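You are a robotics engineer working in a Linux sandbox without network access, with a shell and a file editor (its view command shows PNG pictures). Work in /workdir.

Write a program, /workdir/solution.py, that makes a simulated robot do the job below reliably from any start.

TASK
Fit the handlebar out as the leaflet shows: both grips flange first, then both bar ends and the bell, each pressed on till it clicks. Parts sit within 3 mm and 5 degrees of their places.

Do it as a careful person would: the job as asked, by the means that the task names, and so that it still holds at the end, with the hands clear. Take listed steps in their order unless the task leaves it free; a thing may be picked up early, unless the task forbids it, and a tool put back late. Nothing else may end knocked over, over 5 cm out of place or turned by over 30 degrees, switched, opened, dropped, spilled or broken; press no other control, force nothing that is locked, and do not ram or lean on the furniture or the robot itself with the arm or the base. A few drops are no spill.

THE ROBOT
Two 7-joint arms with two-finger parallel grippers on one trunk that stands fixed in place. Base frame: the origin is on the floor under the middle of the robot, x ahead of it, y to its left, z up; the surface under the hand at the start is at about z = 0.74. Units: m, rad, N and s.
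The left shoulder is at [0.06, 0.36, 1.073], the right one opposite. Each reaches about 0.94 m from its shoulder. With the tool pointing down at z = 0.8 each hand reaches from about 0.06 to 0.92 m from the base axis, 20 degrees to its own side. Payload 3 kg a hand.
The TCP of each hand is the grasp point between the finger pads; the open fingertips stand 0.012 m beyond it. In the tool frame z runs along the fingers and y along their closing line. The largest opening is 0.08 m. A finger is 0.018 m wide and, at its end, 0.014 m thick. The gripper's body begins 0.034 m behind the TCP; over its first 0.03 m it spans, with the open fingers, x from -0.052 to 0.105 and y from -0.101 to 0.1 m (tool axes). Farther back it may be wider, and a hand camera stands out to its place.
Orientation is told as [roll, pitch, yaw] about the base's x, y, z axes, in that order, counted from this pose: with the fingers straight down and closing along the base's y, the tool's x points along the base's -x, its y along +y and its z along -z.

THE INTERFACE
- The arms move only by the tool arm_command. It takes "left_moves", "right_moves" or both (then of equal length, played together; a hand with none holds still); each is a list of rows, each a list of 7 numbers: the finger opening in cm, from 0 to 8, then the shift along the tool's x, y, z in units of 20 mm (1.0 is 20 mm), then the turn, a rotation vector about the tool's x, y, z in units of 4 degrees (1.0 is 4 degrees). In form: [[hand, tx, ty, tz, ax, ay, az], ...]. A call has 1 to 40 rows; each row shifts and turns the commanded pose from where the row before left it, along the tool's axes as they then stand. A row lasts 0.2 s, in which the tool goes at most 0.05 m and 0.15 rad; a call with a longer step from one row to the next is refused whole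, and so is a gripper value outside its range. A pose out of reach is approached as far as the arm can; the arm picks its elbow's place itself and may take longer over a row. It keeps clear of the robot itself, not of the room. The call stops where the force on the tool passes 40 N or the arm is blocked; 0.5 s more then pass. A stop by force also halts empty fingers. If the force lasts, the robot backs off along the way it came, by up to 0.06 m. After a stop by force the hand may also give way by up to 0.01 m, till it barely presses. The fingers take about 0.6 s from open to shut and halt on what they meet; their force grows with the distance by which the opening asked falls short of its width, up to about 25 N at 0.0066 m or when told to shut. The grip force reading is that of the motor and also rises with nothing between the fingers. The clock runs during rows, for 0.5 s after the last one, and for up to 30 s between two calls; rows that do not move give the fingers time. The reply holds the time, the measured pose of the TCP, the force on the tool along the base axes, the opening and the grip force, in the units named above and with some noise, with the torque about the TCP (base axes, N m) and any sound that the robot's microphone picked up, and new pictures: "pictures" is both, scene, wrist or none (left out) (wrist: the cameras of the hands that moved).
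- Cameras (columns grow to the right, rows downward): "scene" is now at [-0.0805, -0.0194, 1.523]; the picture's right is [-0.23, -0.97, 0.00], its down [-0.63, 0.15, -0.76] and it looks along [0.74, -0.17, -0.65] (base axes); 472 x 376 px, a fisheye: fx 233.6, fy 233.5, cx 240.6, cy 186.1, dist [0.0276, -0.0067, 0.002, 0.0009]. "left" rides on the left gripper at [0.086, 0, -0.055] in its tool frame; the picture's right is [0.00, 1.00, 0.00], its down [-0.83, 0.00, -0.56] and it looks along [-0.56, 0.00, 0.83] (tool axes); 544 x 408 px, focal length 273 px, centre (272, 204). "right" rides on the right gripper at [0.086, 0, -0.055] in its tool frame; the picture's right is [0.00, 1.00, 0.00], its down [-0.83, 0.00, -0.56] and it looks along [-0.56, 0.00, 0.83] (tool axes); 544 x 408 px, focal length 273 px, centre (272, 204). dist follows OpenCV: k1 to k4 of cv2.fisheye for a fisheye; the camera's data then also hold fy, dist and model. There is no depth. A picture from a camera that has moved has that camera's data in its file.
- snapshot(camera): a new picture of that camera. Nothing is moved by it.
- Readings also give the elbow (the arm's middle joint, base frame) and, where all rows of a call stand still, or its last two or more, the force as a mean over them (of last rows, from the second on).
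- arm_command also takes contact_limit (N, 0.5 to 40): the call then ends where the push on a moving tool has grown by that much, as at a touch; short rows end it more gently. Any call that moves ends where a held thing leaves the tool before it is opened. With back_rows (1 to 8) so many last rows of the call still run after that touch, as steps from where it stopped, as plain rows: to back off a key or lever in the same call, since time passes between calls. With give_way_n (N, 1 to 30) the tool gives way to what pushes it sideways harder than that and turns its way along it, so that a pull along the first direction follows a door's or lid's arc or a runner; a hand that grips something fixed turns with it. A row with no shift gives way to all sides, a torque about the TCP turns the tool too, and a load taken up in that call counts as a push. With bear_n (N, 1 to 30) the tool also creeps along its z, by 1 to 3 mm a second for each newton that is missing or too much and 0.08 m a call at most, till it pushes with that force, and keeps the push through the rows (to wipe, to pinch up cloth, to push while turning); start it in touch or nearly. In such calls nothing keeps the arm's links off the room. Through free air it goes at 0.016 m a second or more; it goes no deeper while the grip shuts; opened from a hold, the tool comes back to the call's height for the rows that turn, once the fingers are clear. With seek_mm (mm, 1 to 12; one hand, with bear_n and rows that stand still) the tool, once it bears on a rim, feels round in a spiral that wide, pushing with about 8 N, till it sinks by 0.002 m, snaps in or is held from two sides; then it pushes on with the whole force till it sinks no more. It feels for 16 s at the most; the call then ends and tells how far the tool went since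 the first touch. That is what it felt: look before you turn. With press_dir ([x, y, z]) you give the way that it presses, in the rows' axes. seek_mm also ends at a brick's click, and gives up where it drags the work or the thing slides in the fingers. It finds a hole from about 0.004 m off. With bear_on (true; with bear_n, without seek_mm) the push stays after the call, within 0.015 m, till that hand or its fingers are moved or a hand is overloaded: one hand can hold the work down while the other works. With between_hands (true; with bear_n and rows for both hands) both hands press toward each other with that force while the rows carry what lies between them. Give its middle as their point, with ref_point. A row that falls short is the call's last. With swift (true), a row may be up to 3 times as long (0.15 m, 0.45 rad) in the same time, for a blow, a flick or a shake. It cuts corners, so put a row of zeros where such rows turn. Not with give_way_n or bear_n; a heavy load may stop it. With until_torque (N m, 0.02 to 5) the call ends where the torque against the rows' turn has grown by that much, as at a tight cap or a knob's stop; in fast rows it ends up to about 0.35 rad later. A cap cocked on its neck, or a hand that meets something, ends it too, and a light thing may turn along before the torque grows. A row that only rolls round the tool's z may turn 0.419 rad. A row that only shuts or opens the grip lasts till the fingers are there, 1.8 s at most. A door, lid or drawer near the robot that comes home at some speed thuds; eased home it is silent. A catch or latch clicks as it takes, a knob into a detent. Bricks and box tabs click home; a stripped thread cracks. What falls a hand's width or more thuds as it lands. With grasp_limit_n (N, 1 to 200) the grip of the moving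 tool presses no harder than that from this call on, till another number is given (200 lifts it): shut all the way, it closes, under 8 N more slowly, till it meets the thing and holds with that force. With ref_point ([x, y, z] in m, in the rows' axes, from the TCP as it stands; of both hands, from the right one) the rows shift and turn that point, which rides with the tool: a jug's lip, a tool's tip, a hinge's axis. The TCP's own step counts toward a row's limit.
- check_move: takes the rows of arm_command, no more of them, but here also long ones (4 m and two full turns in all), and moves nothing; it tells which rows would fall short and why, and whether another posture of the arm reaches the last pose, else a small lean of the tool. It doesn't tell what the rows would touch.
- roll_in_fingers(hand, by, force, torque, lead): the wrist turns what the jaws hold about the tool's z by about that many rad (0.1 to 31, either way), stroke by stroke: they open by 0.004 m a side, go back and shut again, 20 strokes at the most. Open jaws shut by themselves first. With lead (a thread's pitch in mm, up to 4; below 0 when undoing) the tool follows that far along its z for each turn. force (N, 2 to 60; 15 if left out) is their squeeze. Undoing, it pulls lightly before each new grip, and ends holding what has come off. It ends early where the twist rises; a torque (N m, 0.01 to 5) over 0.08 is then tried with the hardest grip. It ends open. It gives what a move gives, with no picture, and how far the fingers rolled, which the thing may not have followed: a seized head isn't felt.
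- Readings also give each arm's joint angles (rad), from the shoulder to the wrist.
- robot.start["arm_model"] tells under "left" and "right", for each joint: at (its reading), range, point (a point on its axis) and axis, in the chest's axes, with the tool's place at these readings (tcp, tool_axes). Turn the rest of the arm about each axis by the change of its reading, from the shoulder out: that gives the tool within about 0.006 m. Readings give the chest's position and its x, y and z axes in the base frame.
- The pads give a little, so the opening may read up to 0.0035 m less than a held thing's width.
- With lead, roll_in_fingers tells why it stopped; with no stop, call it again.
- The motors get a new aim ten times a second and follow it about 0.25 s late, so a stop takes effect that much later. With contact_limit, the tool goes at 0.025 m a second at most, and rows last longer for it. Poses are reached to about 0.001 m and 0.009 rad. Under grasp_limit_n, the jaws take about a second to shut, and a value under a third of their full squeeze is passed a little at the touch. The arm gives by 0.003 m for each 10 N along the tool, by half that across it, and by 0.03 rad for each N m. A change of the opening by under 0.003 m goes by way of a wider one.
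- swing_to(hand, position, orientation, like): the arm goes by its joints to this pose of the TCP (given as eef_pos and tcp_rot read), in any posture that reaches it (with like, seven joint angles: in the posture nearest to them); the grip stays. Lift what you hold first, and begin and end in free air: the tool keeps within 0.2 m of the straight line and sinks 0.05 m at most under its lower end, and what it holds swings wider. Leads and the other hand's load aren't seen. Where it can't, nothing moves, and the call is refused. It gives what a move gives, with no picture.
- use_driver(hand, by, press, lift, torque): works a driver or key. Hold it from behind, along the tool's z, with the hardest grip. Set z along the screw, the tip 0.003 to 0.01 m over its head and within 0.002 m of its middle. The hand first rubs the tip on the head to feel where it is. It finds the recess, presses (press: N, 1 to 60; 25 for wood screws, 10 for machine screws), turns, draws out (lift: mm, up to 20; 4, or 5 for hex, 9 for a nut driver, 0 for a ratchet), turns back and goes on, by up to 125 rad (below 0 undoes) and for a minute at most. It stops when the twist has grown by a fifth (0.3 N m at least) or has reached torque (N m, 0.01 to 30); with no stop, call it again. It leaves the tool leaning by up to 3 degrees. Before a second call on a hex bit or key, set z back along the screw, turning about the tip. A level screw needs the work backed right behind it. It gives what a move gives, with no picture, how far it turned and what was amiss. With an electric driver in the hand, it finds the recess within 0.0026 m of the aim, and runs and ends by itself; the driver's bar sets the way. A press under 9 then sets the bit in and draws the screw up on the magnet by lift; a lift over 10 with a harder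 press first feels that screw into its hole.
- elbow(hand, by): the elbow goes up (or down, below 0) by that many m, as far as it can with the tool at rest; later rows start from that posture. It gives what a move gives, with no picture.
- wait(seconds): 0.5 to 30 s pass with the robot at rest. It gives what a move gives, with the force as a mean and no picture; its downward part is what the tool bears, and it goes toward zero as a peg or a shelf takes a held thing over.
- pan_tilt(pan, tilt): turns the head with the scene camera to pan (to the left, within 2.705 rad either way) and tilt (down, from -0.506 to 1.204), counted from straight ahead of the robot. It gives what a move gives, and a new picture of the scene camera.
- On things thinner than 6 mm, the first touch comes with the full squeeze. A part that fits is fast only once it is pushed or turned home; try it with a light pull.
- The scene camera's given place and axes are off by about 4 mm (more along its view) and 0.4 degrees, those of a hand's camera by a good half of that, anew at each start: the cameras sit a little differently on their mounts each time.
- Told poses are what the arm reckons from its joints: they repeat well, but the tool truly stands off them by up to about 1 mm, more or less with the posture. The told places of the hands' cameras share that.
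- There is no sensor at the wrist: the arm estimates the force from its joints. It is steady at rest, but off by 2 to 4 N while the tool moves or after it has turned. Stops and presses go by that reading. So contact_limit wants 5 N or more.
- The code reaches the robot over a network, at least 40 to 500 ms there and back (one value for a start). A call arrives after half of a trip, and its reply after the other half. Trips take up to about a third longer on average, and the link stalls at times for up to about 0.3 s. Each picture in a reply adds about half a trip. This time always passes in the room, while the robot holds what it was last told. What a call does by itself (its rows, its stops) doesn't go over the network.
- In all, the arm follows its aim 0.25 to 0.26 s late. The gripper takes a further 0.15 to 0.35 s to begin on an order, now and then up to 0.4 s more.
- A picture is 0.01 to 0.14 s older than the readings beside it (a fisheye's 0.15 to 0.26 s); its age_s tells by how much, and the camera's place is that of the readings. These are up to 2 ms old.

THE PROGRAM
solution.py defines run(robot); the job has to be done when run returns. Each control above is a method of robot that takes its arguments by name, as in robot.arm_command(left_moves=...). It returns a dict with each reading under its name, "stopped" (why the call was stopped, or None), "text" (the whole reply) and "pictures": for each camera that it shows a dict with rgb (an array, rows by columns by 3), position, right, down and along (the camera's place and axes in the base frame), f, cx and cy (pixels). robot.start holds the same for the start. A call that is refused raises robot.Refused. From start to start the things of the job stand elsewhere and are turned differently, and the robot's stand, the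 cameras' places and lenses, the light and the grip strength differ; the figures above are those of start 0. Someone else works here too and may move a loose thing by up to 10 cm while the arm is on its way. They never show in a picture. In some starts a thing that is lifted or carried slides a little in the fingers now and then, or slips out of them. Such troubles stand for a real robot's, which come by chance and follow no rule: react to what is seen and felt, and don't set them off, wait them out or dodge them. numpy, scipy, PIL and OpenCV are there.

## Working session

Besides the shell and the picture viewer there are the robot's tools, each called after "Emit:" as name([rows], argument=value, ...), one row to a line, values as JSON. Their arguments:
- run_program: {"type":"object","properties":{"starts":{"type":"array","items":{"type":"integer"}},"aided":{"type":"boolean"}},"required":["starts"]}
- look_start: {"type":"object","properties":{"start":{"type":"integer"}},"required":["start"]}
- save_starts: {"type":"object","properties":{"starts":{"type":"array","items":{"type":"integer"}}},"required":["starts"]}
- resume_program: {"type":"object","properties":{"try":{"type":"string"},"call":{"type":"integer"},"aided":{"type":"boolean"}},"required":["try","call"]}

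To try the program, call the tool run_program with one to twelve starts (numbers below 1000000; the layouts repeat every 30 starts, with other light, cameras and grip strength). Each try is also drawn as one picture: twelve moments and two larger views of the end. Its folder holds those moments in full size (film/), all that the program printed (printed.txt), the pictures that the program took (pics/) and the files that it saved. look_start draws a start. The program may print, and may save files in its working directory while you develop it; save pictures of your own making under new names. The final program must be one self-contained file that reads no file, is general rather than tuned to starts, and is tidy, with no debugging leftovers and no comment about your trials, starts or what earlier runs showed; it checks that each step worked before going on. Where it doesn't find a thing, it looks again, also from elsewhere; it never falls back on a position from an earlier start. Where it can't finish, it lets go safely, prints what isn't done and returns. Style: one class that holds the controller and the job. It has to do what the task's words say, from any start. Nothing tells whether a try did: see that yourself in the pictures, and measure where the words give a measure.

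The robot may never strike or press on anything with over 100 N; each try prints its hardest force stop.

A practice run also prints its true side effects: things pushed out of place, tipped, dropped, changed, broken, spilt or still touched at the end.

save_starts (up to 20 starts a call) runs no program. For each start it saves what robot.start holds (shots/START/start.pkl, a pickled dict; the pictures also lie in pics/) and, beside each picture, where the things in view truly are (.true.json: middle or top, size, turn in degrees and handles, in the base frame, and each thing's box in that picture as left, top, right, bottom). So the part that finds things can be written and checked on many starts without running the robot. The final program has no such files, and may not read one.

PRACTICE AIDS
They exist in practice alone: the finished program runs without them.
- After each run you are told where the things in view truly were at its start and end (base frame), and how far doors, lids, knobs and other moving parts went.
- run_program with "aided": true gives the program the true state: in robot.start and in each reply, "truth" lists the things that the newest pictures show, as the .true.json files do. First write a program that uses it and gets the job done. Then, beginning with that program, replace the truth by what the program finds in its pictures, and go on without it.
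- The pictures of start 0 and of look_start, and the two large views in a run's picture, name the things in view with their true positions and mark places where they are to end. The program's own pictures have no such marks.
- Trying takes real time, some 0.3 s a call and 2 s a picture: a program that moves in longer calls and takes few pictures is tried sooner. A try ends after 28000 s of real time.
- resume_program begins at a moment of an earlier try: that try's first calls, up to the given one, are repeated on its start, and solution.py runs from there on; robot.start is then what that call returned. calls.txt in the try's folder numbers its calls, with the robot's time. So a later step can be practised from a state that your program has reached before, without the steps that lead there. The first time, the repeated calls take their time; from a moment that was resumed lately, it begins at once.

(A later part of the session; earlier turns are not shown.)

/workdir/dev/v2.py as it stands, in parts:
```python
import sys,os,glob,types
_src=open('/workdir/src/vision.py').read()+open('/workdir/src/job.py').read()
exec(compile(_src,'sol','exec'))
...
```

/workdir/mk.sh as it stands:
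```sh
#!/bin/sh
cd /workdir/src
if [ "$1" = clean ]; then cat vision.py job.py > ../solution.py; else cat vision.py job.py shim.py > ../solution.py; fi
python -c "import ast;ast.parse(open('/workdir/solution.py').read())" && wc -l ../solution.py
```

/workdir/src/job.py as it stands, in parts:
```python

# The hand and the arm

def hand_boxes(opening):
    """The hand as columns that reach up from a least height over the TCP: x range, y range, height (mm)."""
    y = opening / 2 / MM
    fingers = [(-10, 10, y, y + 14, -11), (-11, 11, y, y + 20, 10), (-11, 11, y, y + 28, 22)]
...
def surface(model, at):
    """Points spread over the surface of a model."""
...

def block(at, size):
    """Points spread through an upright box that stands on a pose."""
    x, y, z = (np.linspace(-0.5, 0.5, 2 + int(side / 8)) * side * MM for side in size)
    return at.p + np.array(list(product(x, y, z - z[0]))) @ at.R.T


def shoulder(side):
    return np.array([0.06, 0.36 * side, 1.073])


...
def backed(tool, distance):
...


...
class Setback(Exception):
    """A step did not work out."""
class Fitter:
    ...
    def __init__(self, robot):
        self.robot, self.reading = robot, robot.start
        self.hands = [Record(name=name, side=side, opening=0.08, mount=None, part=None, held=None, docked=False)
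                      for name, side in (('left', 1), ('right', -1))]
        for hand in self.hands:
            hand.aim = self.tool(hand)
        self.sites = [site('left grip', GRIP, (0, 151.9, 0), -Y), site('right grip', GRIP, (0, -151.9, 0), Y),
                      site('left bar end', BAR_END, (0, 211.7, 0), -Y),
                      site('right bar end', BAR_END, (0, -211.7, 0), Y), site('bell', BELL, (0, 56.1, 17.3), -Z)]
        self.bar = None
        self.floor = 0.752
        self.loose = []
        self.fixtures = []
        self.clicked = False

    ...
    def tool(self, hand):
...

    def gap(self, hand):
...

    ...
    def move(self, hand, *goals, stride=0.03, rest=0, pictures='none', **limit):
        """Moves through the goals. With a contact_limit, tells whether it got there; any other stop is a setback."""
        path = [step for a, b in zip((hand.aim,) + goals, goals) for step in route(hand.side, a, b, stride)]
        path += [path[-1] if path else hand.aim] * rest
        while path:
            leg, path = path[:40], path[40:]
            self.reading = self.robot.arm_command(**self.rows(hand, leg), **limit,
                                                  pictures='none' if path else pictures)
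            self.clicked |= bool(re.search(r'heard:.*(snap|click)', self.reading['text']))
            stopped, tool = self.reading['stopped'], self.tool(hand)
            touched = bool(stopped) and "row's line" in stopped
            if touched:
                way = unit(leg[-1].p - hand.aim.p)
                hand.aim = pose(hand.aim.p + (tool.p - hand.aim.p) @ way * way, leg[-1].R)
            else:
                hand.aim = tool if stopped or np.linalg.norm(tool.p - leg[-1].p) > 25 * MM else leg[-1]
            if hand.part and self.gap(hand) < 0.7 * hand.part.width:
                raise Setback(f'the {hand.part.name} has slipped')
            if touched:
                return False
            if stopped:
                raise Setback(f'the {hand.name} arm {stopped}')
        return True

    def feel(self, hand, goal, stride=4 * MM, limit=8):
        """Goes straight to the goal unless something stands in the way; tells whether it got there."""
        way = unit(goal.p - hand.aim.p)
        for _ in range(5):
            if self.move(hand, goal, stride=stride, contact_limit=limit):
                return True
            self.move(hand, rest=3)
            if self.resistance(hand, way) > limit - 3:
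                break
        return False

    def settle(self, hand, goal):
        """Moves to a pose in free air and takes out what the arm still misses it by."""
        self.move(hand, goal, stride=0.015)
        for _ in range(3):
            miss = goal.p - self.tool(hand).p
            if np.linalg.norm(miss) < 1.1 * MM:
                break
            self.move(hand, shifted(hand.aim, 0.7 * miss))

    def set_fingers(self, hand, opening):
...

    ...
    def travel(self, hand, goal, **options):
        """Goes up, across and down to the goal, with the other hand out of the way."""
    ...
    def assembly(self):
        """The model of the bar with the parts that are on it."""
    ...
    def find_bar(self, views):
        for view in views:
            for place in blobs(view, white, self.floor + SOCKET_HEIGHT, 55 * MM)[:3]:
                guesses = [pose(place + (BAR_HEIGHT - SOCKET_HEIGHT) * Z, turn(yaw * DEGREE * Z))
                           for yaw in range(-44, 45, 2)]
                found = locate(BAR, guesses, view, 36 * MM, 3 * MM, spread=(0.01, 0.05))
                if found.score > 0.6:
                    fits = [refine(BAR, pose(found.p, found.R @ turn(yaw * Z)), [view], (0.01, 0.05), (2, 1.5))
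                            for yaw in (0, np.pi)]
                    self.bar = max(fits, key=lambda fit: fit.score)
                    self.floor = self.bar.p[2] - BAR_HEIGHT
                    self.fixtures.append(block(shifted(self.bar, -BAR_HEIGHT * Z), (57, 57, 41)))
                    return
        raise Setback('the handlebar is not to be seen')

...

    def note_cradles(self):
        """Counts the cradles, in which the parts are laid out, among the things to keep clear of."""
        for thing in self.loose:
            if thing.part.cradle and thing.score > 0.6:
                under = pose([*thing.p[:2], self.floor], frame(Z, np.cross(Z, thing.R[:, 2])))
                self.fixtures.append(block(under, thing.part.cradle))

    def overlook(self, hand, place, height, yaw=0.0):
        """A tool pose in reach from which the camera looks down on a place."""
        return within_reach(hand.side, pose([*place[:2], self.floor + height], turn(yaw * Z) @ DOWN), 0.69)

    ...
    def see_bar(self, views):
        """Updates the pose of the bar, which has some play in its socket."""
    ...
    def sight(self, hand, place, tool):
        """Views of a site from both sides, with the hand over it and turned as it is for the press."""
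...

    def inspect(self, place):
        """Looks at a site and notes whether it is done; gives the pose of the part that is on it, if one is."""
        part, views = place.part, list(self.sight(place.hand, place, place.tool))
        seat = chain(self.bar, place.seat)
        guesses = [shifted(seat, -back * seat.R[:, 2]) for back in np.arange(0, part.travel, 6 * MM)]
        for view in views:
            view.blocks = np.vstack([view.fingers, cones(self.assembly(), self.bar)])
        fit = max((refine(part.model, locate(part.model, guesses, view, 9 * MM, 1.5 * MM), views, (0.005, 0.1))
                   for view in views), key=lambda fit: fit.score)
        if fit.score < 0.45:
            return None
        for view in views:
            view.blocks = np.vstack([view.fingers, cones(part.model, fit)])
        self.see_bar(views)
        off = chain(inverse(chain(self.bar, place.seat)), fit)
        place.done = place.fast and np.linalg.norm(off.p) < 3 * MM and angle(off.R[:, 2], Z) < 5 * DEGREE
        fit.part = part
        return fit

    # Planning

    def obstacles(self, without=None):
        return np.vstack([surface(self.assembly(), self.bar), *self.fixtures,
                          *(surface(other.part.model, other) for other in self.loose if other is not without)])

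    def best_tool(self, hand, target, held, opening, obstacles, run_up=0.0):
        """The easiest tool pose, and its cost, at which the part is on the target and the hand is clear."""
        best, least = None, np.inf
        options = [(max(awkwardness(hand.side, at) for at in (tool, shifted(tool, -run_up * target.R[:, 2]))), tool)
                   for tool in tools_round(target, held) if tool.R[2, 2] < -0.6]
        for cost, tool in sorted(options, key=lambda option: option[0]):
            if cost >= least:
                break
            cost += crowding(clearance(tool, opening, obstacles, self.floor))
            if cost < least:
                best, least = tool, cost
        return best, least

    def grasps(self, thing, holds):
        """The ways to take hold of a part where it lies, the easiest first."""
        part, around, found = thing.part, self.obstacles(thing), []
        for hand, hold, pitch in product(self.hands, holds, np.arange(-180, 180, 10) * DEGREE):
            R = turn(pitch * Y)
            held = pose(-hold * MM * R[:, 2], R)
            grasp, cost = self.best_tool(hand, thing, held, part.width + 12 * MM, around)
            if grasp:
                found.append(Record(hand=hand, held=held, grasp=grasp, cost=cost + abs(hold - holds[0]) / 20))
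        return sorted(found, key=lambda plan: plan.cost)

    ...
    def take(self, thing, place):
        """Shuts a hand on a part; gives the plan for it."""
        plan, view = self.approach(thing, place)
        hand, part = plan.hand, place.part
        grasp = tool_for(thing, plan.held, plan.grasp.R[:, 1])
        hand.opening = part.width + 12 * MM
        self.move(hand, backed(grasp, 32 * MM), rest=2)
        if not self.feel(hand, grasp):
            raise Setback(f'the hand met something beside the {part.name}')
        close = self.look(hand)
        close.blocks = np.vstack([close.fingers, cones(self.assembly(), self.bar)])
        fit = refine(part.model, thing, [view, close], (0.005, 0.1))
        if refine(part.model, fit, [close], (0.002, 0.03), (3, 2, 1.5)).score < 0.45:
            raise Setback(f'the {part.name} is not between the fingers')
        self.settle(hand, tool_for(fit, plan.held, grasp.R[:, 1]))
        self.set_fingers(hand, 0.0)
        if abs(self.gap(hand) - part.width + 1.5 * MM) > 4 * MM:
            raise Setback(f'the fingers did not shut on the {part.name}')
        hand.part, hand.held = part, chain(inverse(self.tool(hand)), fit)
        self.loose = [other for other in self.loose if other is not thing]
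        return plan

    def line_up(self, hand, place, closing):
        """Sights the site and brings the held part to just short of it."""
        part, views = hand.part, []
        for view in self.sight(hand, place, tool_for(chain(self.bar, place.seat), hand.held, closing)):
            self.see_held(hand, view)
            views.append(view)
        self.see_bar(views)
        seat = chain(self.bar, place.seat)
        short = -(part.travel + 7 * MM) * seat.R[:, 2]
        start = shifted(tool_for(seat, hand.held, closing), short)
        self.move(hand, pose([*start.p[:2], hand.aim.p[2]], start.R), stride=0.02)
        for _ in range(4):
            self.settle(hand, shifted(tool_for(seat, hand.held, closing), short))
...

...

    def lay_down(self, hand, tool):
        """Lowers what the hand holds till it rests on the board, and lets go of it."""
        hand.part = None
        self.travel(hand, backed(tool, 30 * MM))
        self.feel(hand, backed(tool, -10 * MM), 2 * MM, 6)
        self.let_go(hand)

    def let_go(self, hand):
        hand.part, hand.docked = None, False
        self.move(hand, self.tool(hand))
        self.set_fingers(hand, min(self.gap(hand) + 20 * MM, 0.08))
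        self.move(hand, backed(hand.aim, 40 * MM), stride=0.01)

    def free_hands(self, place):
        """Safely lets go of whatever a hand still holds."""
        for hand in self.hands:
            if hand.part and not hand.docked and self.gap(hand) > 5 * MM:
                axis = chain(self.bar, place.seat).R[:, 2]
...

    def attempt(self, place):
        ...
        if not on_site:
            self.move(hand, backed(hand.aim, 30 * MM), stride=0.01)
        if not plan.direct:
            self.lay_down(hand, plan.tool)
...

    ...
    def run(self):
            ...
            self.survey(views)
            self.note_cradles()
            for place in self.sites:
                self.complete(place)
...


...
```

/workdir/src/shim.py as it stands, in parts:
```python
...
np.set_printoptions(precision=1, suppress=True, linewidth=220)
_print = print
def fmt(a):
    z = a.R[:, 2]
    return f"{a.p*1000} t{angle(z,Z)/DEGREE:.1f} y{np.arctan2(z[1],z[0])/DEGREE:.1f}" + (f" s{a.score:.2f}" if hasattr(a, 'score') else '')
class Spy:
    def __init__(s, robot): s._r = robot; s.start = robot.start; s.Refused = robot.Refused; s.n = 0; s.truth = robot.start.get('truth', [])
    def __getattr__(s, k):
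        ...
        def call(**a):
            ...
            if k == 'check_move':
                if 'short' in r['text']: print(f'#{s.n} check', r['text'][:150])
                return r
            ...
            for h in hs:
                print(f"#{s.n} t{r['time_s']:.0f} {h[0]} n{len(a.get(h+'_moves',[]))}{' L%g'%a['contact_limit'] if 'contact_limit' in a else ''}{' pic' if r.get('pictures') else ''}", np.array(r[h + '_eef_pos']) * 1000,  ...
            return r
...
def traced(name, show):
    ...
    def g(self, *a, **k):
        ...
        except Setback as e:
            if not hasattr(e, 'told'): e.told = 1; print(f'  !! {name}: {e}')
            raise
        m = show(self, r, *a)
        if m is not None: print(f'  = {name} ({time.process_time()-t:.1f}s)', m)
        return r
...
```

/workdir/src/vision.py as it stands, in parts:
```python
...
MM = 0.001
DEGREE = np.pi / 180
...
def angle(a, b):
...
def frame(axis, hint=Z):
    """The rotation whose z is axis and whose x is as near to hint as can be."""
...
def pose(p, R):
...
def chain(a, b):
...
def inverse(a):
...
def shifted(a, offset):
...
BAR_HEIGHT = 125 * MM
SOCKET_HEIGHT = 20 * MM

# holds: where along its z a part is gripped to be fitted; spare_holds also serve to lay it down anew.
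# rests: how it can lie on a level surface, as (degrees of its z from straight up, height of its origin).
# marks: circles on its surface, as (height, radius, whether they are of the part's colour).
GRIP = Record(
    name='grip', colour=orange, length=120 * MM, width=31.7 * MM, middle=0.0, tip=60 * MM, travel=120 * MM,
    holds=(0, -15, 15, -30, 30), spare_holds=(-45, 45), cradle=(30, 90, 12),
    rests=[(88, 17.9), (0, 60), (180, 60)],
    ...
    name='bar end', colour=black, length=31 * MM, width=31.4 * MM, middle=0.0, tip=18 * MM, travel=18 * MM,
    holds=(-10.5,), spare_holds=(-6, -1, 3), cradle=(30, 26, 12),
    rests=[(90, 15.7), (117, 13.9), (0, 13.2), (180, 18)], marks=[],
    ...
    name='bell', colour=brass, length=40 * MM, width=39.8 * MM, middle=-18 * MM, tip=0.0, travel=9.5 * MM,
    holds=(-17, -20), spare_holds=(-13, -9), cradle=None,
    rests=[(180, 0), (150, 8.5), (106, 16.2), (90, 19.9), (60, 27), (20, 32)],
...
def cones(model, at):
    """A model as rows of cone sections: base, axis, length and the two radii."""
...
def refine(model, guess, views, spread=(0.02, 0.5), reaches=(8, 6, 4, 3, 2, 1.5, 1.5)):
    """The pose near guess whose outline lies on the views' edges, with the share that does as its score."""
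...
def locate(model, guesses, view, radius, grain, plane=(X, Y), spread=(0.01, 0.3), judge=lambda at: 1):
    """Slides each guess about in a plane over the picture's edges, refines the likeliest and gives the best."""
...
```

View /workdir/tmp/m.png

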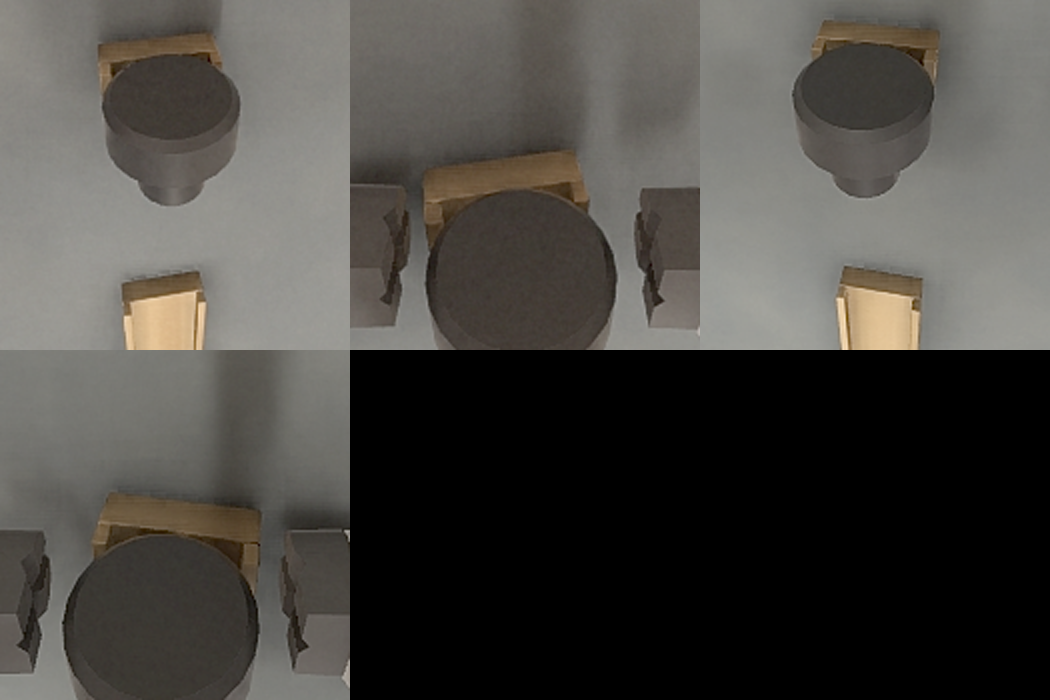

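```bash
cd /workdir; python - <<'E'
s=open('src/vision.py').read()
s=s.replace(" cradle=(30, 90, 12),","").replace(" cradle=(30, 26, 12),","").replace(" cradle=None,","")
s=s.replace("holds=(-17, -20), spare_holds=(-13, -9),","holds=(-14, -17), spare_holds=(-10, -6),")
s=s.replace("spare_holds=(-6, -1, 3),","spare_holds=(-6, -2, 1),")
s=s.replace("SOCKET_HEIGHT = 20 * MM\n","""SOCKET_HEIGHT = 20 * MM
# The socket and the cradles on the board: x and y from the bar's foot, and the three sizes.
FIXTURES = [(0, 0, 57, 57, 41), (-140, 170, 31, 84, 12), (-140, -170, 31, 84, 12), (-140, 320, 31, 26, 12),
            (-140, -320, 31, 26, 12)]
""")
open('src/vision.py','w').write(s)
j=open('src/job.py').read()
def rep(a,b):
    global j
    assert j.count(a)==1,(j.count(a),a)
    j=j.replace(a,b)
def repf(start,end,new):
    global j
    a=j.index(start); b=j.index(end,a); j=j[:a]+new+j[b:]
repf("def block(at, size):","def shoulder",'''def block(x, y, *size):
    """Points spread through a box that stands on the plane z = 0."""
    xs, ys, zs = (np.linspace(-0.5, 0.5, 2 + side // 8) * side for side in size)
    return np.array(list(product(x + xs, y + ys, zs - zs[0]))) * MM


''')
rep("(0, 151.9, 0)","(0, 151.6, 0)"); rep("(0, -151.9, 0)","(0, -151.6, 0)")
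rep("(0, 211.7, 0)","(0, 213.2, 0)"); rep("(0, -211.7, 0)","(0, -213.2, 0)"); rep("(0, 56.1, 17.3)","(0, 56.1, 17.9)")
rep("        self.fixtures = []\n","        self.bumps = []\n")
rep("                    self.fixtures.append(block(shifted(self.bar, -BAR_HEIGHT * Z), (57, 57, 41)))\n","")
repf("    def note_cradles","    def overlook","")
rep("            self.note_cradles()\n","")
repf("    def feel(","    def settle",'''    def feel(self, hand, goal, stride=4 * MM, limit=8):
        """Goes straight to the goal unless it is stopped twice at the same place; tells whether it got there."""
        stop = None
        while not self.move(hand, goal, stride=stride, contact_limit=limit):
            if stop and np.linalg.norm(hand.aim.p - stop.p) < 3 * MM:
                return False
            stop = hand.aim
        return True

''')
repf("    def obstacles(","    def best_tool",'''    def board(self):
        """The frame on the board under the bar's foot, with its x away from the robot."""
        foot = self.bar.p - 0.11 * self.bar.R[:, 2]
        return pose([*foot[:2], self.floor], frame(Z, self.bar.R[:, 0] * np.sign(self.bar.R[0, 0])))

    def obstacles(self, without=None):
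        board = self.board()
        return np.vstack([surface(self.assembly(), self.bar), *self.bumps,
                          *(board.p + block(*fixture) @ board.R.T for fixture in FIXTURES),
                          *(surface(other.part.model, other) for other in self.loose if other is not without)])

''')
rep("held = pose(-hold * MM * R[:, 2], R)","held = pose(PAD * Z - hold * MM * R[:, 2], R)")
rep("# The hand and the arm\n","# The hand and the arm\n\nPAD = 3 * MM  # from the TCP to the middle of the pads\n\n")
rep('''        if not self.feel(hand, grasp):
            raise''','''        if not self.feel(hand, grasp):
            self.bumps.append(hand.aim.p + np.outer((-1, 1), hand.aim.R[:, 1]) * (hand.opening / 2 + 7 * MM)
                              + 14 * MM * hand.aim.R[:, 2])
            raise''')
rep("        hand.part, hand.held = part, chain(inverse(self.tool(hand)), fit)\n","        hand.part, hand.held, hand.docked = part, chain(inverse(self.tool(hand)), fit), True\n")
rep('''    def line_up(self''','''    def lift(self, hand):
        if not self.feel(hand, backed(hand.aim, 20 * MM), limit=10):
            raise Setback(f'the {hand.part.name} does not come free')
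        hand.docked = False

    def line_up(self''')
rep("            self.move(hand, backed(hand.aim, 30 * MM), stride=0.01)\n","            self.lift(hand)\n")
repf("    def lay_down(","    def free_hands",'''    def lay_down(self, hand, tool):
        """Lowers what the hand holds till it rests on the board, and lets go of it."""
        self.travel(hand, backed(tool, 30 * MM))
        self.feel(hand, backed(tool, -10 * MM), 2 * MM, 6)
        self.let_go(hand)

    def let_go(self, hand):
        """Opens the hand and draws it back; a part that is not on the bar is noted as lying below."""
        if hand.part and not hand.docked:
            below = pose([*hand.aim.p[:2], self.floor + hand.part.width / 2], hand.aim.R @ hand.held.R)
            self.loose.append(Record(p=below.p, R=below.R, part=hand.part, score=1.0))
        hand.part, hand.docked = None, False
        self.move(hand, self.tool(hand))
        self.set_fingers(hand, min(self.gap(hand) + 20 * MM, 0.08))
        self.move(hand, backed(hand.aim, 40 * MM), stride=0.01)

''')
rep("            if hand.part and self.gap(hand) < 0.7 * hand.part.width:\n                raise Setback(f'the {hand.part.name} has slipped')",
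    "            if hand.part and self.gap(hand) < 5 * MM:\n                raise Setback(f'the {hand.part.name} has slipped out of the fingers')")
repf("    def inspect(","    # Planning",'''    def inspect(self, place):
        """Looks at a site and notes whether it is done; gives the pose of the part that is on it, if one is."""
        part, views = place.part, list(self.sight(place.hand, place, place.tool))
        seat = chain(self.bar, place.seat)
        guesses = [shifted(seat, -back * seat.R[:, 2]) for back in np.arange(0, part.travel, 6 * MM)]
        for view in views:
            view.blocks = np.vstack([view.fingers, cones(self.assembly(), self.bar)])
        starts = [seat] + [locate(part.model, guesses, view, 9 * MM, 1.5 * MM) for view in views]
        fit = max((refine(part.model, start, views, (0.005, 0.1)) for start in starts), key=lambda fit: fit.score)
        place.done = place.fast
        if fit.score < 0.5:
            return None
        for view in views:
            view.blocks = np.vstack([view.fingers, cones(part.model, fit)])
        self.see_bar(views)
        off = chain(inverse(chain(self.bar, place.seat)), fit)
        place.done &= np.linalg.norm(off.p) < 3 * MM and angle(off.R[:, 2], Z) < 5 * DEGREE
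        fit.part = part
        return fit

''')
open('src/job.py','w').write(j)
h=open('src/shim.py').read()
h=h.replace("_print = print\n","""_print = print
_log = open('log.txt', 'w')
def log(*a): _print(*a, file=_log, flush=True)
def print(*a): _print(*[str(x)[:110] for x in a]); log('>>', *a)
""")
h=h.replace("print(f'#{s.n} check'","log(f'#{s.n} check'").replace('print(f"#{s.n} t','log(f"#{s.n} t').replace("print(f'  !!","log(f'  !!").replace("print(f'  = {name}","log(f'  = {name}")
open('src/shim.py','w').write(h)
E
./mk.sh; cat > dev/sum.sh <<'E'
#!/bin/sh
for r in /workdir/runs/$1_*; do echo "== $(basename $r)"; grep -E "^>>|stopped|thud|short|fast=False|done=False|RELAY|none T" $r/log.txt | grep -v "n2[78] L10.*TOUCH" | cut -c1-${2:-170}; done
E
chmod +x dev/sum.sh
```

```text
1059 ../solution.py
```

Emit:
run_program(starts=[2,4,7,14,23,25], aided=true)

```text
start 2: the program ran to its end; ended at 300 s after 151 calls; force stops 0; side effects: none; picture: runs/011_start2/film.png
truly, at the start (base frame, m): orange handlebar grip middle [0.586, 0.2, 0.775], turned -76.0 degrees; black bar end middle [0.586, 0.347, 0.775], turned -90.0 degrees; orange handlebar grip middle [0.586, -0.14, 0.775], turned -104.0 degrees; black bar end middle [0.586, -0.287, 0.775], turned -90.0 degrees; brass bell middle [0.602, 0.068, 0.768], turned 84.0 degrees; silver handlebar middle [0.726, 0.03, 0.828], turned -90.0 degrees; handlebar kit board middle [0.666, 0.03, 0.766], turned -90.0 degrees
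truly, at the end (base frame, m): orange handlebar grip middle [0.726, 0.182, 0.877], turned 178.0 degrees; orange handlebar grip middle [0.726, -0.122, 0.877], turned 0.0 degrees; black bar end middle [0.726, -0.18, 0.877], turned 0.0 degrees; brass bell middle [0.726, 0.086, 0.911], turned 88.0 degrees
not done: []

start 4: the program ran to its end; ended at 457 s after 221 calls; force stops 0; side effects: none; picture: runs/011_start4/film.png
truly, at the start (base frame, m): orange handlebar grip middle [0.636, 0.1, 0.775], turned -74.0 degrees; black bar end middle [0.636, 0.247, 0.775], turned -90.0 degrees; orange handlebar grip middle [0.636, -0.24, 0.775], turned -105.0 degrees; black bar end middle [0.636, -0.387, 0.775], turned -90.0 degrees; brass bell middle [0.699, 0.134, 0.768], turned -40.0 degrees; silver handlebar middle [0.776, -0.07, 0.828], turned -90.0 degrees; handlebar kit board middle [0.716, -0.07, 0.766], turned -90.0 degrees
truly, at the end (base frame, m): orange handlebar grip middle [0.776, 0.082, 0.877], turned 180.0 degrees; orange handlebar grip middle [0.775, -0.222, 0.877], turned 179.0 degrees; black bar end middle [0.775, -0.28, 0.877], turned 4.0 degrees; brass bell middle [0.776, -0.014, 0.911], turned -105.0 degrees
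left grip: it did not click
left grip: the handlebar is not seen clearly
bell: there is no way to take hold of the bell
not done: []

start 7: the program ran to its end; ended at 320 s after 150 calls; force stops 0; side effects: none; picture: runs/011_start7/film.png
truly, at the start (base frame, m): orange handlebar grip middle [0.636, 0.2, 0.775], turned -74.0 degrees; black bar end middle [0.636, 0.348, 0.775], turned -90.0 degrees; orange handlebar grip middle [0.636, -0.14, 0.775], turned -105.0 degrees; black bar end middle [0.636, -0.287, 0.775], turned -90.0 degrees; brass bell middle [0.691, 0.235, 0.768], turned 6.0 degrees; silver handlebar middle [0.776, 0.03, 0.828], turned -90.0 degrees
truly, at the end (base frame, m): orange handlebar grip middle [0.778, 0.182, 0.877], turned 172.0 degrees; orange handlebar grip middle [0.772, -0.122, 0.877], turned -1.0 degrees; black bar end middle [0.771, -0.179, 0.877], turned -1.0 degrees; brass bell middle [0.776, 0.086, 0.911], turned -42.0 degrees
bell: there is no way to take hold of the bell
not done: []

start 14: the program ran to its end; ended at 312 s after 129 calls; force stops 0; side effects: none; picture: runs/011_start14/film.png
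truly, at the start (base frame, m): orange handlebar grip middle [0.536, 0.15, 0.775], turned -73.0 degrees; black bar end middle [0.536, 0.297, 0.775], turned -90.0 degrees; orange handlebar grip middle [0.536, -0.19, 0.775], turned -106.0 degrees; black bar end middle [0.536, -0.337, 0.775], turned -90.0 degrees; brass bell middle [0.621, 0.079, 0.768], turned -105.0 degrees; silver handlebar middle [0.676, -0.02, 0.828], turned -90.0 degrees; handlebar kit board middle [0.616, -0.02, 0.766], turned -90.0 degrees
truly, at the end (base frame, m): orange handlebar grip middle [0.676, 0.132, 0.877], turned 178.0 degrees; black bar end middle [0.676, 0.19, 0.877], turned 178.0 degrees; orange handlebar grip middle [0.676, -0.172, 0.877], turned 180.0 degrees; brass bell middle [0.621, 0.079, 0.768], turned -105.0 degrees; white axle bolt pack middle [0.596, 0.65, 0.751], turned -86.0 degrees
bell: there is no way to take hold of the bell
bell: there is no way to take hold of the bell
bell: there is no way to take hold of the bell
bell: there is no way to take hold of the bell
bell: there is no way to take hold of the bell
bell: there is no way to take hold of the bell
bell: there is no way to take hold of the bell
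bell: there is no way to take hold of the bell
bell: there is no way to take hold of the bell
bell: there is no way to take hold of the bell
bell: there is no way to take hold of the bell
bell: there is no way to take hold of the bell
giving up on the bell
not done: ['bell']

start 23: the program ran to its end; ended at 357 s after 162 calls; force stops 0; side effects: none; picture: runs/011_start23/film.png
truly, at the start (base frame, m): orange handlebar grip middle [0.586, 0.2, 0.775], turned -24.0 degrees; black bar end middle [0.586, 0.348, 0.775], turned -90.0 degrees; orange handlebar grip middle [0.586, -0.14, 0.775], turned -152.0 degrees; black bar end middle [0.586, -0.287, 0.775], turned -90.0 degrees; brass bell middle [0.488, 0.275, 0.761], turned 13.0 degrees; silver handlebar middle [0.726, 0.03, 0.828], turned -90.0 degrees
truly, at the end (base frame, m): orange handlebar grip middle [0.726, 0.182, 0.877], turned 177.0 degrees; orange handlebar grip middle [0.726, -0.121, 0.877], turned 1.0 degrees; black bar end middle [0.727, -0.18, 0.877], turned -160.0 degrees; brass bell middle [0.726, 0.087, 0.911], turned 45.0 degrees
bell: there is no way to take hold of the bell
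bell: there is no way to take hold of the bell
bell: there is no way to take hold of the bell
bell: there is no way to take hold of the bell
bell: there is no way to take hold of the bell
not done: []

start 25: the program ran to its end; ended at 327 s after 165 calls; force stops 0; side effects: none; picture: runs/011_start25/film.png
truly, at the start (base frame, m): orange handlebar grip middle [0.636, 0.05, 0.775], turned -74.0 degrees; black bar end middle [0.636, 0.198, 0.775], turned -90.0 degrees; orange handlebar grip middle [0.636, -0.29, 0.775], turned -105.0 degrees; black bar end middle [0.636, -0.437, 0.775], turned -90.0 degrees; brass bell middle [0.7, -0.039, 0.768], turned -175.0 degrees; silver handlebar middle [0.776, -0.12, 0.828], turned -90.0 degrees; handlebar kit board middle [0.716, -0.12, 0.766], turned -90.0 degrees
truly, at the end (base frame, m): orange handlebar grip middle [0.775, 0.032, 0.877], turned 180.0 degrees; orange handlebar grip middle [0.776, -0.272, 0.877], turned 179.0 degrees; black bar end middle [0.775, -0.329, 0.877], turned 0.0 degrees; brass bell middle [0.775, -0.064, 0.911], turned 164.0 degrees; white axle bolt pack middle [0.696, 0.55, 0.751], turned -86.0 degrees
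bell: there is no way to take hold of the bell
bell: there is no way to take hold of the bell
bell: there is no way to take hold of the bell
bell: there is no way to take hold of the bell
bell: there is no way to take hold of the bell
bell: there is no way to take hold of the bell
bell: there is no way to take hold of the bell
bell: there is no way to take hold of the bell
bell: there is no way to take hold of the bell
not done: []
```

```bash
cd /workdir; dev/sum.sh 011 | grep -v "no way" | awk '/short/{n++; if(n>6) next} {print}'; for s in 14 23 25; do echo $s; grep -E "= (find|plan|approach).*" runs/011_start$s/log.txt | tail -n +13 | cut -c1-200 | head -14; done
```

```text
== 011_start14
  = inspect (0.3s) left bar end done=True none T end [676. 190. 877.] t91 | end [ 536. -337.  776.] t89
>> giving up on the bell
>> not done: ['bell']
== 011_start2
>> not done: []
== 011_start23
>> not done: []
== 011_start25
#131 check right hand would fall short: row 1, 2, 3, 4, 5, 6, 7 (row 1: the arm would meet the other arm; short by 0.108 m and 0.07 rad; no clear posture reaches
#132 check right hand would fall short: row 1, 2, 3, 4, 5, 6, 7 (row 1: the arm would meet the other arm; short by 0.131 m and 0.052 rad; no clear posture reache
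#133 check right hand would fall short: row 1, 2, 3, 4, 5, 6, 7 (row 1: the arm would meet the other arm; short by 0.131 m and 0.052 rad; no clear posture reache
#134 check right hand would fall short: row 1, 2, 3, 4, 5, 6, 7 (row 1: the arm would meet the other arm; short by 0.053 m and 0.052 rad; no clear posture reache
#135 check left hand would fall short: row 6, 7 (row 6: the arm is stretched; short by 0.012 m and 0.244 rad; another posture of the arm reaches the last pose)
#138 check right hand would fall short: row 1, 2, 3, 4 (row 1: the arm would meet the other arm; short by 0.14 m and 0.122 rad; no clear posture reaches the last
>> not done: []
== 011_start4
#18 t42 l n9 L9 [779.6 199.9 876.7] [  0.   -0.6 -90.8] F [-0.4, 1.3, 0.8] g30.1 stopped in row 9 (left hand): TOUCH 
#19 t44 l n4 L9 [779.8 199.8 876.8] [  0.   -0.6 -90.8] F [-0.5, 2.5, 0.7] g30.1 stopped in row 4 (left hand): TOUCH 
  = press (0.0s) left grip fast=False clicked=False
#26 t57 l n9 L9 [781.2 199.8 874.1] [ -0.1  -0.7 -90.9] F [-0.9, 1.2, 0.2] g30.1 stopped in row 9 (left hand): TOUCH 
#27 t59 l n5 L9 [781.1 199.7 874.2] [ -0.1  -0.8 -91. ] F [1.1, 3.3, -0.4] g30.1 stopped in row 5 (left hand): TOUCH 
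  = press (0.0s) left grip fast=False clicked=False
#34 t72 l n8 L9 [784.4 199.9 869.2] [  0.   -2.  -91.5] F [0.8, 2.7, 2.3] g30.1 stopped in row 8 (left hand): TOUCH 
#35 t74 l n5 L9 [784.3 199.8 868.8] [  0.   -2.  -91.6] F [-0.7, 2.0, 0.5] g30.1 stopped in row 5 (left hand): TOUCH 
  = press (0.0s) left grip fast=False clicked=False
>> left grip: it did not click
#38 t84 l n20 L6 [626.2 -73.9 774.7] [  0.   0. -90.] F [-1.0, -0.7, 1.7] g30.1 stopped in row 16 (left hand): TOUCH 
#39 t85 l n6 L6 [626.4 -73.8 774.6] [ -0.1  -0.1 -90.1] F [-2.1, 2.4, 1.1] g30.1 stopped in row 3 (left hand): TOUCH 
  = inspect (0.5s) left grip done=False none T grip [627. -73. 770.] t92 | grip [ 636. -240.  775.] t90
#60 t131 l n9 L9 [785.4 200.2 866.4] [  0.   -1.9 -91.4] F [0.4, 2.3, -1.2] g29.9 stopped in row 9 (left hand): TOUCH 
#61 t132 l n5 L9 [785.3 200.2 866.2] [  0.   -1.9 -91.4] F [-0.6, 0.2, 0.6] g29.9 stopped in row 5 (left hand): TOUCH 
  = press (0.0s) left grip fast=False clicked=False
>> left grip: the handlebar is not seen clearly
#66 t146 l n20 L6 [628.1 -73.1 773.2] [ -0.1  -0.1 -90.1] F [-0.2, 0.9, 0.3] g29.9 stopped in row 16 (left hand): TOUCH 
#67 t147 l n6 L6 [628.6 -73.  773. ] [ -0.1  -0.2 -90.2] F [1.4, 0.8, 0.7] g29.9 stopped in row 4 (left hand): TOUCH 
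  = inspect (0.5s) left grip done=False none T grip [629. -72. 770.] t92 | grip [ 636. -240.  775.] t90
>> not done: []
== 011_start7
>> not done: []
14
  = approach (0.7s) [ 535.4 -339.6  774.1] t90.8 y90.1 s0.67
  = find (0.5s) [623.9  80.3 739.6] t170.0 y90.1 s0.77
  = find (0.5s) [623.2  77.5 740.9] t175.8 y-122.5 s0.80
  = find (0.5s) [623.3  78.2 741. ] t177.8 y-167.2 s0.81
  = find (0.5s) [623.1  77.9 741.2] t177.2 y-157.3 s0.78
  = find (0.5s) [622.8  78.2 741.9] t177.2 y-171.0 s0.73
  = find (0.5s) [622.9  77.8 741.4] t176.9 y-158.4 s0.80
  = find (0.5s) [622.9  78.1 742.2] t177.7 y-163.9 s0.78
  = find (0.5s) [623.   78.  741.3] t177.4 y-171.0 s0.83
  = find (0.5s) [622.8  78.2 742.3] t177.6 y-178.7 s0.79
  = find (0.5s) [623.   78.5 741.3] t177.6 y171.0 s0.73
  = find (0.5s) [624.4  80.5 739.9] t169.4 y85.7 s0.65
  = find (0.5s) [623.9  80.8 742.3] t168.1 y80.1 s0.70
23
  = approach (0.7s) [ 586.6 -289.5  776. ] t89.6 y90.1 s0.75
  = find (0.5s) [487.8 275.4 738.3] t176.8 y177.1 s0.78
  = find (4.3s) [488.5 275.3 736.6] t176.4 y167.5 s0.86
  = find (0.5s) [494.8 272.1 742. ] t149.0 y-29.8 s0.68
  = find (3.5s) [489.2 277.3 737.4] t174.7 y102.0 s0.71
  = find (0.5s) [488.7 274.9 735.9] t176.5 y-172.9 s0.88
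  = find (0.5s) [485.4 276.8 744.9] t177.4 y79.1 s0.60
  = plan (1.1s) left  held [ 0.  0. 20.] t0.0 y0.0 cost 0.28 grasp [485.2 275.9 764.8] t177.4 y79.1 yaw -100 tool [726.6  87.1 917. ] t179.7 y90.7 yaw -60
  = approach (1.7s) [489.8 275.9 746.3] t172.7 y3.4 s0.60
25
  = approach (0.7s) [ 635.4 -439.1  774.8] t90.4 y90.0 s0.73
  = find (0.5s) [709.4 -34.7 745.4] t142.5 y32.9 s0.73
  = find (0.5s) [702.6 -36.6 741.1] t169.5 y83.2 s0.72
  = find (0.5s) [703.  -37.1 740.8] t171.1 y80.6 s0.76
  = find (0.5s) [703.3 -37.3 740.4] t171.5 y78.3 s0.79
  = find (0.5s) [702.8 -37.2 740.9] t171.3 y81.0 s0.73
  = find (0.5s) [709.6 -43.7 746.7] t141.0 y-32.4 s0.76
  = find (0.5s) [702.4 -36.8 740.7] t171.0 y86.2 s0.76
  = find (0.5s) [703.3 -37.4 740.3] t171.7 y72.8 s0.76
  = find (0.5s) [703.  -36.9 740.9] t170.2 y78.4 s0.77
  = find (0.5s) [709.5 -38.4 751.6] t142.9 y3.0 s0.76
  = plan (1.0s) left  held [-5.8  0.  19. ] t20.0 y180.0 cost 3.59 grasp [698.4 -39.  768. ] t162.9 y3.0 yaw 3 tool [774.  -62.9 914.6] t160.1 y10.5 yaw -170
  = plan (1.1s) left  held [ 5.8  0.  19. ] t20.0 y0.0 cost 2.24 grasp [698.4 -37.8 770.7] t160.2 y-19.7 yaw -20 tool [774.2 -62.1 914.6] t160.2 y-39.8 yaw -40
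  = approach (3.2s) [699.3 -38.1 751.1] t179.6 y97.4 s0.76
```

```bash
cd /workdir; sed -n '22,130p' runs/011_start4/log.txt | cut -c1-175 | grep -v sightings | head -90
```

```text
#11 t28 l n4 [635.6  98.8 778. ] [ -0.1   0.3 -90.1] F [-0.2, 0.8, -1.6] g30.1  
  = take (2.2s) [0.4 0.1 3. ] t90.1 y180.0
#12 t29 l n5 L10 [635.6  99.6 798. ] [ -0.1   0.2 -90.1] F [-0.8, -0.2, 0.2] g30.1  
#13 t33 l n14 pic [799.1  92.9 928.4] [  0.    0.3 -90.1] F [-1.1, 1.5, -0.4] g30.1  
  = see_held (0.0s) 0.6 [0.5 0.  2.9] t90.6 y-180.0 s0.73 world [799.1  93.4 925.5] t89.7 y-90.1 T grip [799.  94. 926.] t90 | grip [ 636. -240.  775.] t90
#14 t34 l n4 pic [721.4  81.  928.4] [ -0.1   0.2 -90.1] F [-0.8, -0.3, 0.3] g30.1  
  = see_held (0.0s) 0.1 [0.4 0.  3. ] t90.6 y-180.0 s0.68 world [721.4  81.4 925.4] t89.7 y-90.1 T grip [721.  82. 926.] t90 | grip [ 636. -240.  775.] t90
  = see_bar (0.5s) [775.4 -71.5 877.8] [-1.2  0.6 -0.8] s0.54 T handlebar [776. -70. 828.] t0
#15 t37 l n7 [778.9 205.8 928. ] [  0.   -0.6 -90.6] F [-1.7, -1.1, -0.5] g30.1  
#16 t38 l n4 [779.1 206.4 876.1] [  0.1  -0.6 -90.8] F [-1.8, 1.0, 1.0] g30.1  
#17 t39 l n1 pic [779.1 206.6 875.2] [  0.   -0.6 -90.8] F [-1.2, 0.6, 0.5] g30.1  
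  = see_held (0.0s) 0.0 [ 0.5 -0.   3. ] t90.5 y180.0 s0.71 world [779.1 207.  872.2] t88.8 y-90.8 T grip [779. 208. 872.] t91 | grip [ 636. -240.  775.] t90
#18 t42 l n9 L9 [779.6 199.9 876.7] [  0.   -0.6 -90.8] F [-0.4, 1.3, 0.8] g30.1 stopped in row 9 (left hand): TOUCH 
#19 t44 l n4 L9 [779.8 199.8 876.8] [  0.   -0.6 -90.8] F [-0.5, 2.5, 0.7] g30.1 stopped in row 4 (left hand): TOUCH 
#20 t45 l n2 L12 [779.  205.8 875.7] [  0.   -0.6 -90.8] F [0.0, -1.9, -2.9] g30.1  
  = press (0.0s) left grip fast=False clicked=False
#21 t48 l n9 pic [799.2  90.6 925.7] [  0.   -0.6 -90.8] F [2.2, 0.0, -1.5] g30.1  
  = see_held (0.0s) 0.5 [0.4 0.  3. ] t90.1 y-179.9 s0.75 world [799.2  91.  922.7] t89.2 y-90.9 T grip [799.  92. 923.] t91 | grip [ 636. -240.  775.] t90
#22 t49 l n4 pic [722.4  80.9 925.6] [  0.   -0.6 -90.8] F [2.5, -1.7, -1.7] g30.1  
  = see_held (0.0s) 0.5 [0.4 0.  3. ] t90.6 y-180.0 s0.70 world [722.4  81.3 922.6] t88.8 y-90.8 T grip [722.  82. 923.] t91 | grip [ 636. -240.  775.] t90
  = see_bar (0.5s) [776.1 -72.4 877.2] [-1.5  0.5 -1. ] s0.50 T handlebar [776. -70. 828.] t0
#23 t52 l n7 [780.8 205.8 925.6] [  0.   -0.6 -90.8] F [1.9, -1.0, 0.0] g30.1  
#24 t54 l n4 [781.3 205.6 873. ] [  0.   -0.6 -90.8] F [0.3, -1.0, -0.6] g30.1  
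#25 t54 l n1 pic [781.2 205.8 873. ] [  0.   -0.6 -90.8] F [1.4, -1.0, -2.0] g30.1  
  = see_held (0.0s) 0.0 [ 0.4 -0.   3. ] t90.6 y-180.0 s0.70 world [781.2 206.2 870. ] t88.8 y-90.8 T grip [781. 207. 870.] t91 | grip [ 636. -240.  775.] t90
#26 t57 l n9 L9 [781.2 199.8 874.1] [ -0.1  -0.7 -90.9] F [-0.9, 1.2, 0.2] g30.1 stopped in row 9 (left hand): TOUCH 
#27 t59 l n5 L9 [781.1 199.7 874.2] [ -0.1  -0.8 -91. ] F [1.1, 3.3, -0.4] g30.1 stopped in row 5 (left hand): TOUCH 
#28 t60 l n2 L12 [781.4 205.6 872.9] [  0.   -0.7 -90.9] F [-0.7, -1.4, -1.8] g30.1  
  = press (0.0s) left grip fast=False clicked=False
#29 t63 l n9 pic [800.8  89.9 923.6] [ -0.1  -0.7 -90.9] F [-1.9, -0.5, -0.9] g30.1  
  = see_held (0.0s) 0.1 [0.4 0.  3. ] t90.5 y-179.9 s0.70 world [800.8  90.3 920.6] t88.9 y-90.9 T grip [801.  91. 921.] t91 | grip [ 636. -240.  775.] t90
#30 t64 l n4 pic [723.9  79.8 924.3] [ -0.1  -0.7 -90.9] F [-0.4, -0.3, -1.0] g30.1  
  = see_held (0.0s) 0.1 [0.4 0.  3. ] t90.6 y-180.0 s0.69 world [723.9  80.2 921.2] t88.7 y-90.9 T grip [724.  81. 922.] t91 | grip [ 636. -240.  775.] t90
  = see_bar (0.5s) [775.9 -73.  877.5] [-2.6  0.5 -1.6] s0.56 T handlebar [776. -70. 828.] t0
#31 t67 l n7 [783.9 204.1 924.4] [ -0.1  -1.9 -91.2] F [0.9, -1.6, -1.4] g30.1  
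#32 t69 l n4 [783.7 204.4 867.8] [  0.   -2.  -91.6] F [-0.6, -1.9, -1.3] g30.1  
#33 t70 l n1 pic [783.8 204.5 867.8] [  0.   -1.9 -91.5] F [-1.0, -1.6, -2.6] g30.1  
  = see_held (0.0s) 0.0 [ 0.4 -0.   3. ] t90.5 y-180.0 s0.69 world [783.8 204.8 864.7] t87.6 y-91.5 T grip [784. 206. 865.] t92 | grip [ 636. -240.  775.] t90
#34 t72 l n8 L9 [784.4 199.9 869.2] [  0.   -2.  -91.5] F [0.8, 2.7, 2.3] g30.1 stopped in row 8 (left hand): TOUCH 
#35 t74 l n5 L9 [784.3 199.8 868.8] [  0.   -2.  -91.6] F [-0.7, 2.0, 0.5] g30.1 stopped in row 5 (left hand): TOUCH 
#36 t75 l n2 L12 [783.5 204.6 868.5] [  0.   -2.  -91.6] F [0.5, -1.3, 1.7] g30.1  
  = press (0.0s) left grip fast=False clicked=False
>> left grip: it did not click
#37 t80 l n19 [626.2 -74.4 803. ] [ -0.1   0.  -90.1] F [3.0, 0.4, -0.5] g30.1  
#38 t84 l n20 L6 [626.2 -73.9 774.7] [  0.   0. -90.] F [-1.0, -0.7, 1.7] g30.1 stopped in row 16 (left hand): TOUCH 
#39 t85 l n6 L6 [626.4 -73.8 774.6] [ -0.1  -0.1 -90.1] F [-2.1, 2.4, 1.1] g30.1 stopped in row 3 (left hand): TOUCH 
#40 t86 l n1 [627.  -74.1 774.4] [ -0.1  -0.1 -90.1] F [-1.0, 1.4, 1.0] g30.1  
#41 t88 l n4 [627.1 -74.2 774.5] [ -0.1   0.  -90.1] F [-0.1, 1.9, 0.4] g50.0  
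#42 t89 l n4 [626.9 -74.3 814.3] [  0.   -0.1 -90.1] F [0.1, 0.3, -0.4] g50.0  
  = lay_down (0.0s) 
#43 t93 l n15 pic [802.4  88.5 921.2] [ -0.1  -2.  -91.6] F [0.1, 0.1, 0.0] g50.0  
#44 t95 l n4 pic [725.3  79.4 921.9] [  0.   -2.  -91.6] F [-1.5, -0.8, -0.6] g50.0  
  = inspect (0.5s) left grip done=False none T grip [627. -73. 770.] t92 | grip [ 636. -240.  775.] t90
#45 t99 l n16 pic [625.9 -74.2 956.2] [ 0.1 -0.1 -0.1] F [1.0, -5.6, -1.3] g50.0  
  = find (0.6s) [628.2 -72.6 768. ] t88.2 y-90.0 s0.88
  = plan (1.6s) left  held [0. 0. 3.] t90.0 y180.0 cost 0.26 grasp [628.2 -72.5 771. ] t178.2 y-90.0 yaw -90 tool [780.1  78.5 873.7] t177.4 y-91.6 yaw -92
#47 t107 l n20 pic [628.6 -72.2 815.4] [ -0.3  -1.7 -90. ] F [-2.2, 0.2, -1.4] g79.9  
  = approach (2.0s) [626.9 -73.1 769.4] t87.8 y-90.2 s0.88
#48 t108 l n3 [627.  -72.  803.6] [  0.   -2.4 -90. ] F [-0.6, 0.6, -1.7] g43.9  
#49 t111 l n8 L8 [627.  -73.3 771.7] [  0.   -2.4 -90. ] F [0.5, -0.4, 0.9] g43.9  
#50 t112 l n1 pic [626.9 -73.3 771.5] [  0.   -2.4 -90. ] F [1.0, -0.3, 0.0] g43.9  
#51 t113 l n1 [626.9 -73.3 771.5] [  0.   -2.4 -90. ] F [0.9, -0.1, 0.4] g43.9  
#52 t115 l n4 [626.9 -73.6 771.3] [  0.1  -2.1 -90. ] F [0.0, 0.6, 1.2] g29.9  
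  = take (2.1s) [0.6 0.1 1.9] t90.1 y-179.8
#53 t116 l n5 L10 [626.8 -72.9 791.6] [  0.1  -2.1 -90. ] F [-1.4, 0.1, -2.3] g29.9  
#54 t120 l n17 pic [802.6  88.4 919.8] [ -0.2  -2.3 -91.4] F [-0.2, -1.1, -2.2] g29.9  
  = see_held (0.0s) 1.1 [-0.3  0.   1.8] t90.6 y-179.9 s0.70 world [802.6  88.  918. ] t87.1 y-91.5 T grip [803.  89. 918.] t93 | grip [ 636. -240.  775.] t90
#55 t122 l n4 pic [725.6  79.  920. ] [ -0.1  -2.3 -91.3] F [-0.1, -0.5, -0.8] g29.9  
  = see_held (0.0s) 0.5 [-0.3 -0.   1.9] t90.3 y-179.8 s0.67 world [725.6  78.6 918.1] t87.4 y-91.5 T grip [726.  79. 918.] t93 | grip [ 636. -240.  775.] t90
  = see_bar (0.5s) [777.6 -73.5 874.5] [-2.3  0.3 -1.5] s0.52 T handlebar [776. -70. 828.] t0
#56 t125 l n7 [785.3 204.7 919.9] [  0.   -1.9 -91.4] F [1.2, -1.0, -0.8] g29.9  
#57 t126 l n4 [785.3 204.2 864.5] [  0.   -1.9 -91.4] F [-0.5, -1.0, -1.6] g29.9  
#58 t127 l n1 [784.7 205.9 865.2] [  0.   -1.9 -91.4] F [-0.2, -2.0, -2.1] g29.9  
#59 t128 l n1 pic [784.8 205.7 865.2] [  0.   -1.9 -91.4] F [-0.2, -1.7, -1.9] g29.9  
  = see_held (0.0s) 0.2 [-0.3 -0.   1.9] t90.5 y-179.9 s0.69 world [784.8 205.3 863.3] t87.6 y-91.5 T grip [785. 206. 864.] t92 | grip [ 636. -240.  775.] t90
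#60 t131 l n9 L9 [785.4 200.2 866.4] [  0.   -1.9 -91.4] F [0.4, 2.3, -1.2] g29.9 stopped in row 9 (left hand): TOUCH 
#61 t132 l n5 L9 [785.3 200.2 866.2] [  0.   -1.9 -91.4] F [-0.6, 0.2, 0.6] g29.9 stopped in row 5 (left hand): TOUCH 
#62 t133 l n2 L12 [785.  205.3 864.8] [  0.   -1.9 -91.4] F [-0.2, 0.4, 0.2] g29.9  
  = press (0.0s) left grip fast=False clicked=False
#63 t136 l n11 pic [804.2  88.1 917.2] [  0.   -1.9 -91.4] F [0.4, -0.9, 0.4] g29.9  
  = see_held (0.0s) 0.3 [-0.3  0.   1.8] t90.6 y-179.9 s0.69 world [804.2  87.7 915.4] t87.5 y-91.5 T grip [804.  88. 916.] t92 | grip [ 636. -240.  775.] t90
#64 t138 l n4 pic [727.2  79.3 918. ] [  0.   -1.9 -91.4] F [0.3, 0.3, -1.7] g29.9  
  = see_held (0.0s) 0.3 [-0.3 -0.   1.9] t90.5 y-179.9 s0.67 world [727.2  78.9 916.1] t87.6 y-91.5 T grip [727.  80. 916.] t92 | grip [ 636. -240.  775.] t90
  !! see_bar: the handlebar is not seen clearly
>> left grip: the handlebar is not seen clearly
#65 t142 l n14 [627.9 -73.5 802.9] [  0.    0.  -90.2] F [1.1, 1.2, 0.2] g29.9  
#66 t146 l n20 L6 [628.1 -73.1 773.2] [ -0.1  -0.1 -90.1] F [-0.2, 0.9, 0.3] g29.9 stopped in row 16 (left hand): TOUCH 
#67 t147 l n6 L6 [628.6 -73.  773. ] [ -0.1  -0.2 -90.2] F [1.4, 0.8, 0.7] g29.9 stopped in row 4 (left hand): TOUCH 
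#68 t148 l n1 [628.6 -73.1 773. ] [ -0.1  -0.2 -90.2] F [1.1, -0.5, 1.2] g29.9  
#69 t150 l n4 [628.9 -72.5 773. ] [ -0.1  -0.2 -90.1] F [1.6, 0.1, -1.0] g49.9  
```

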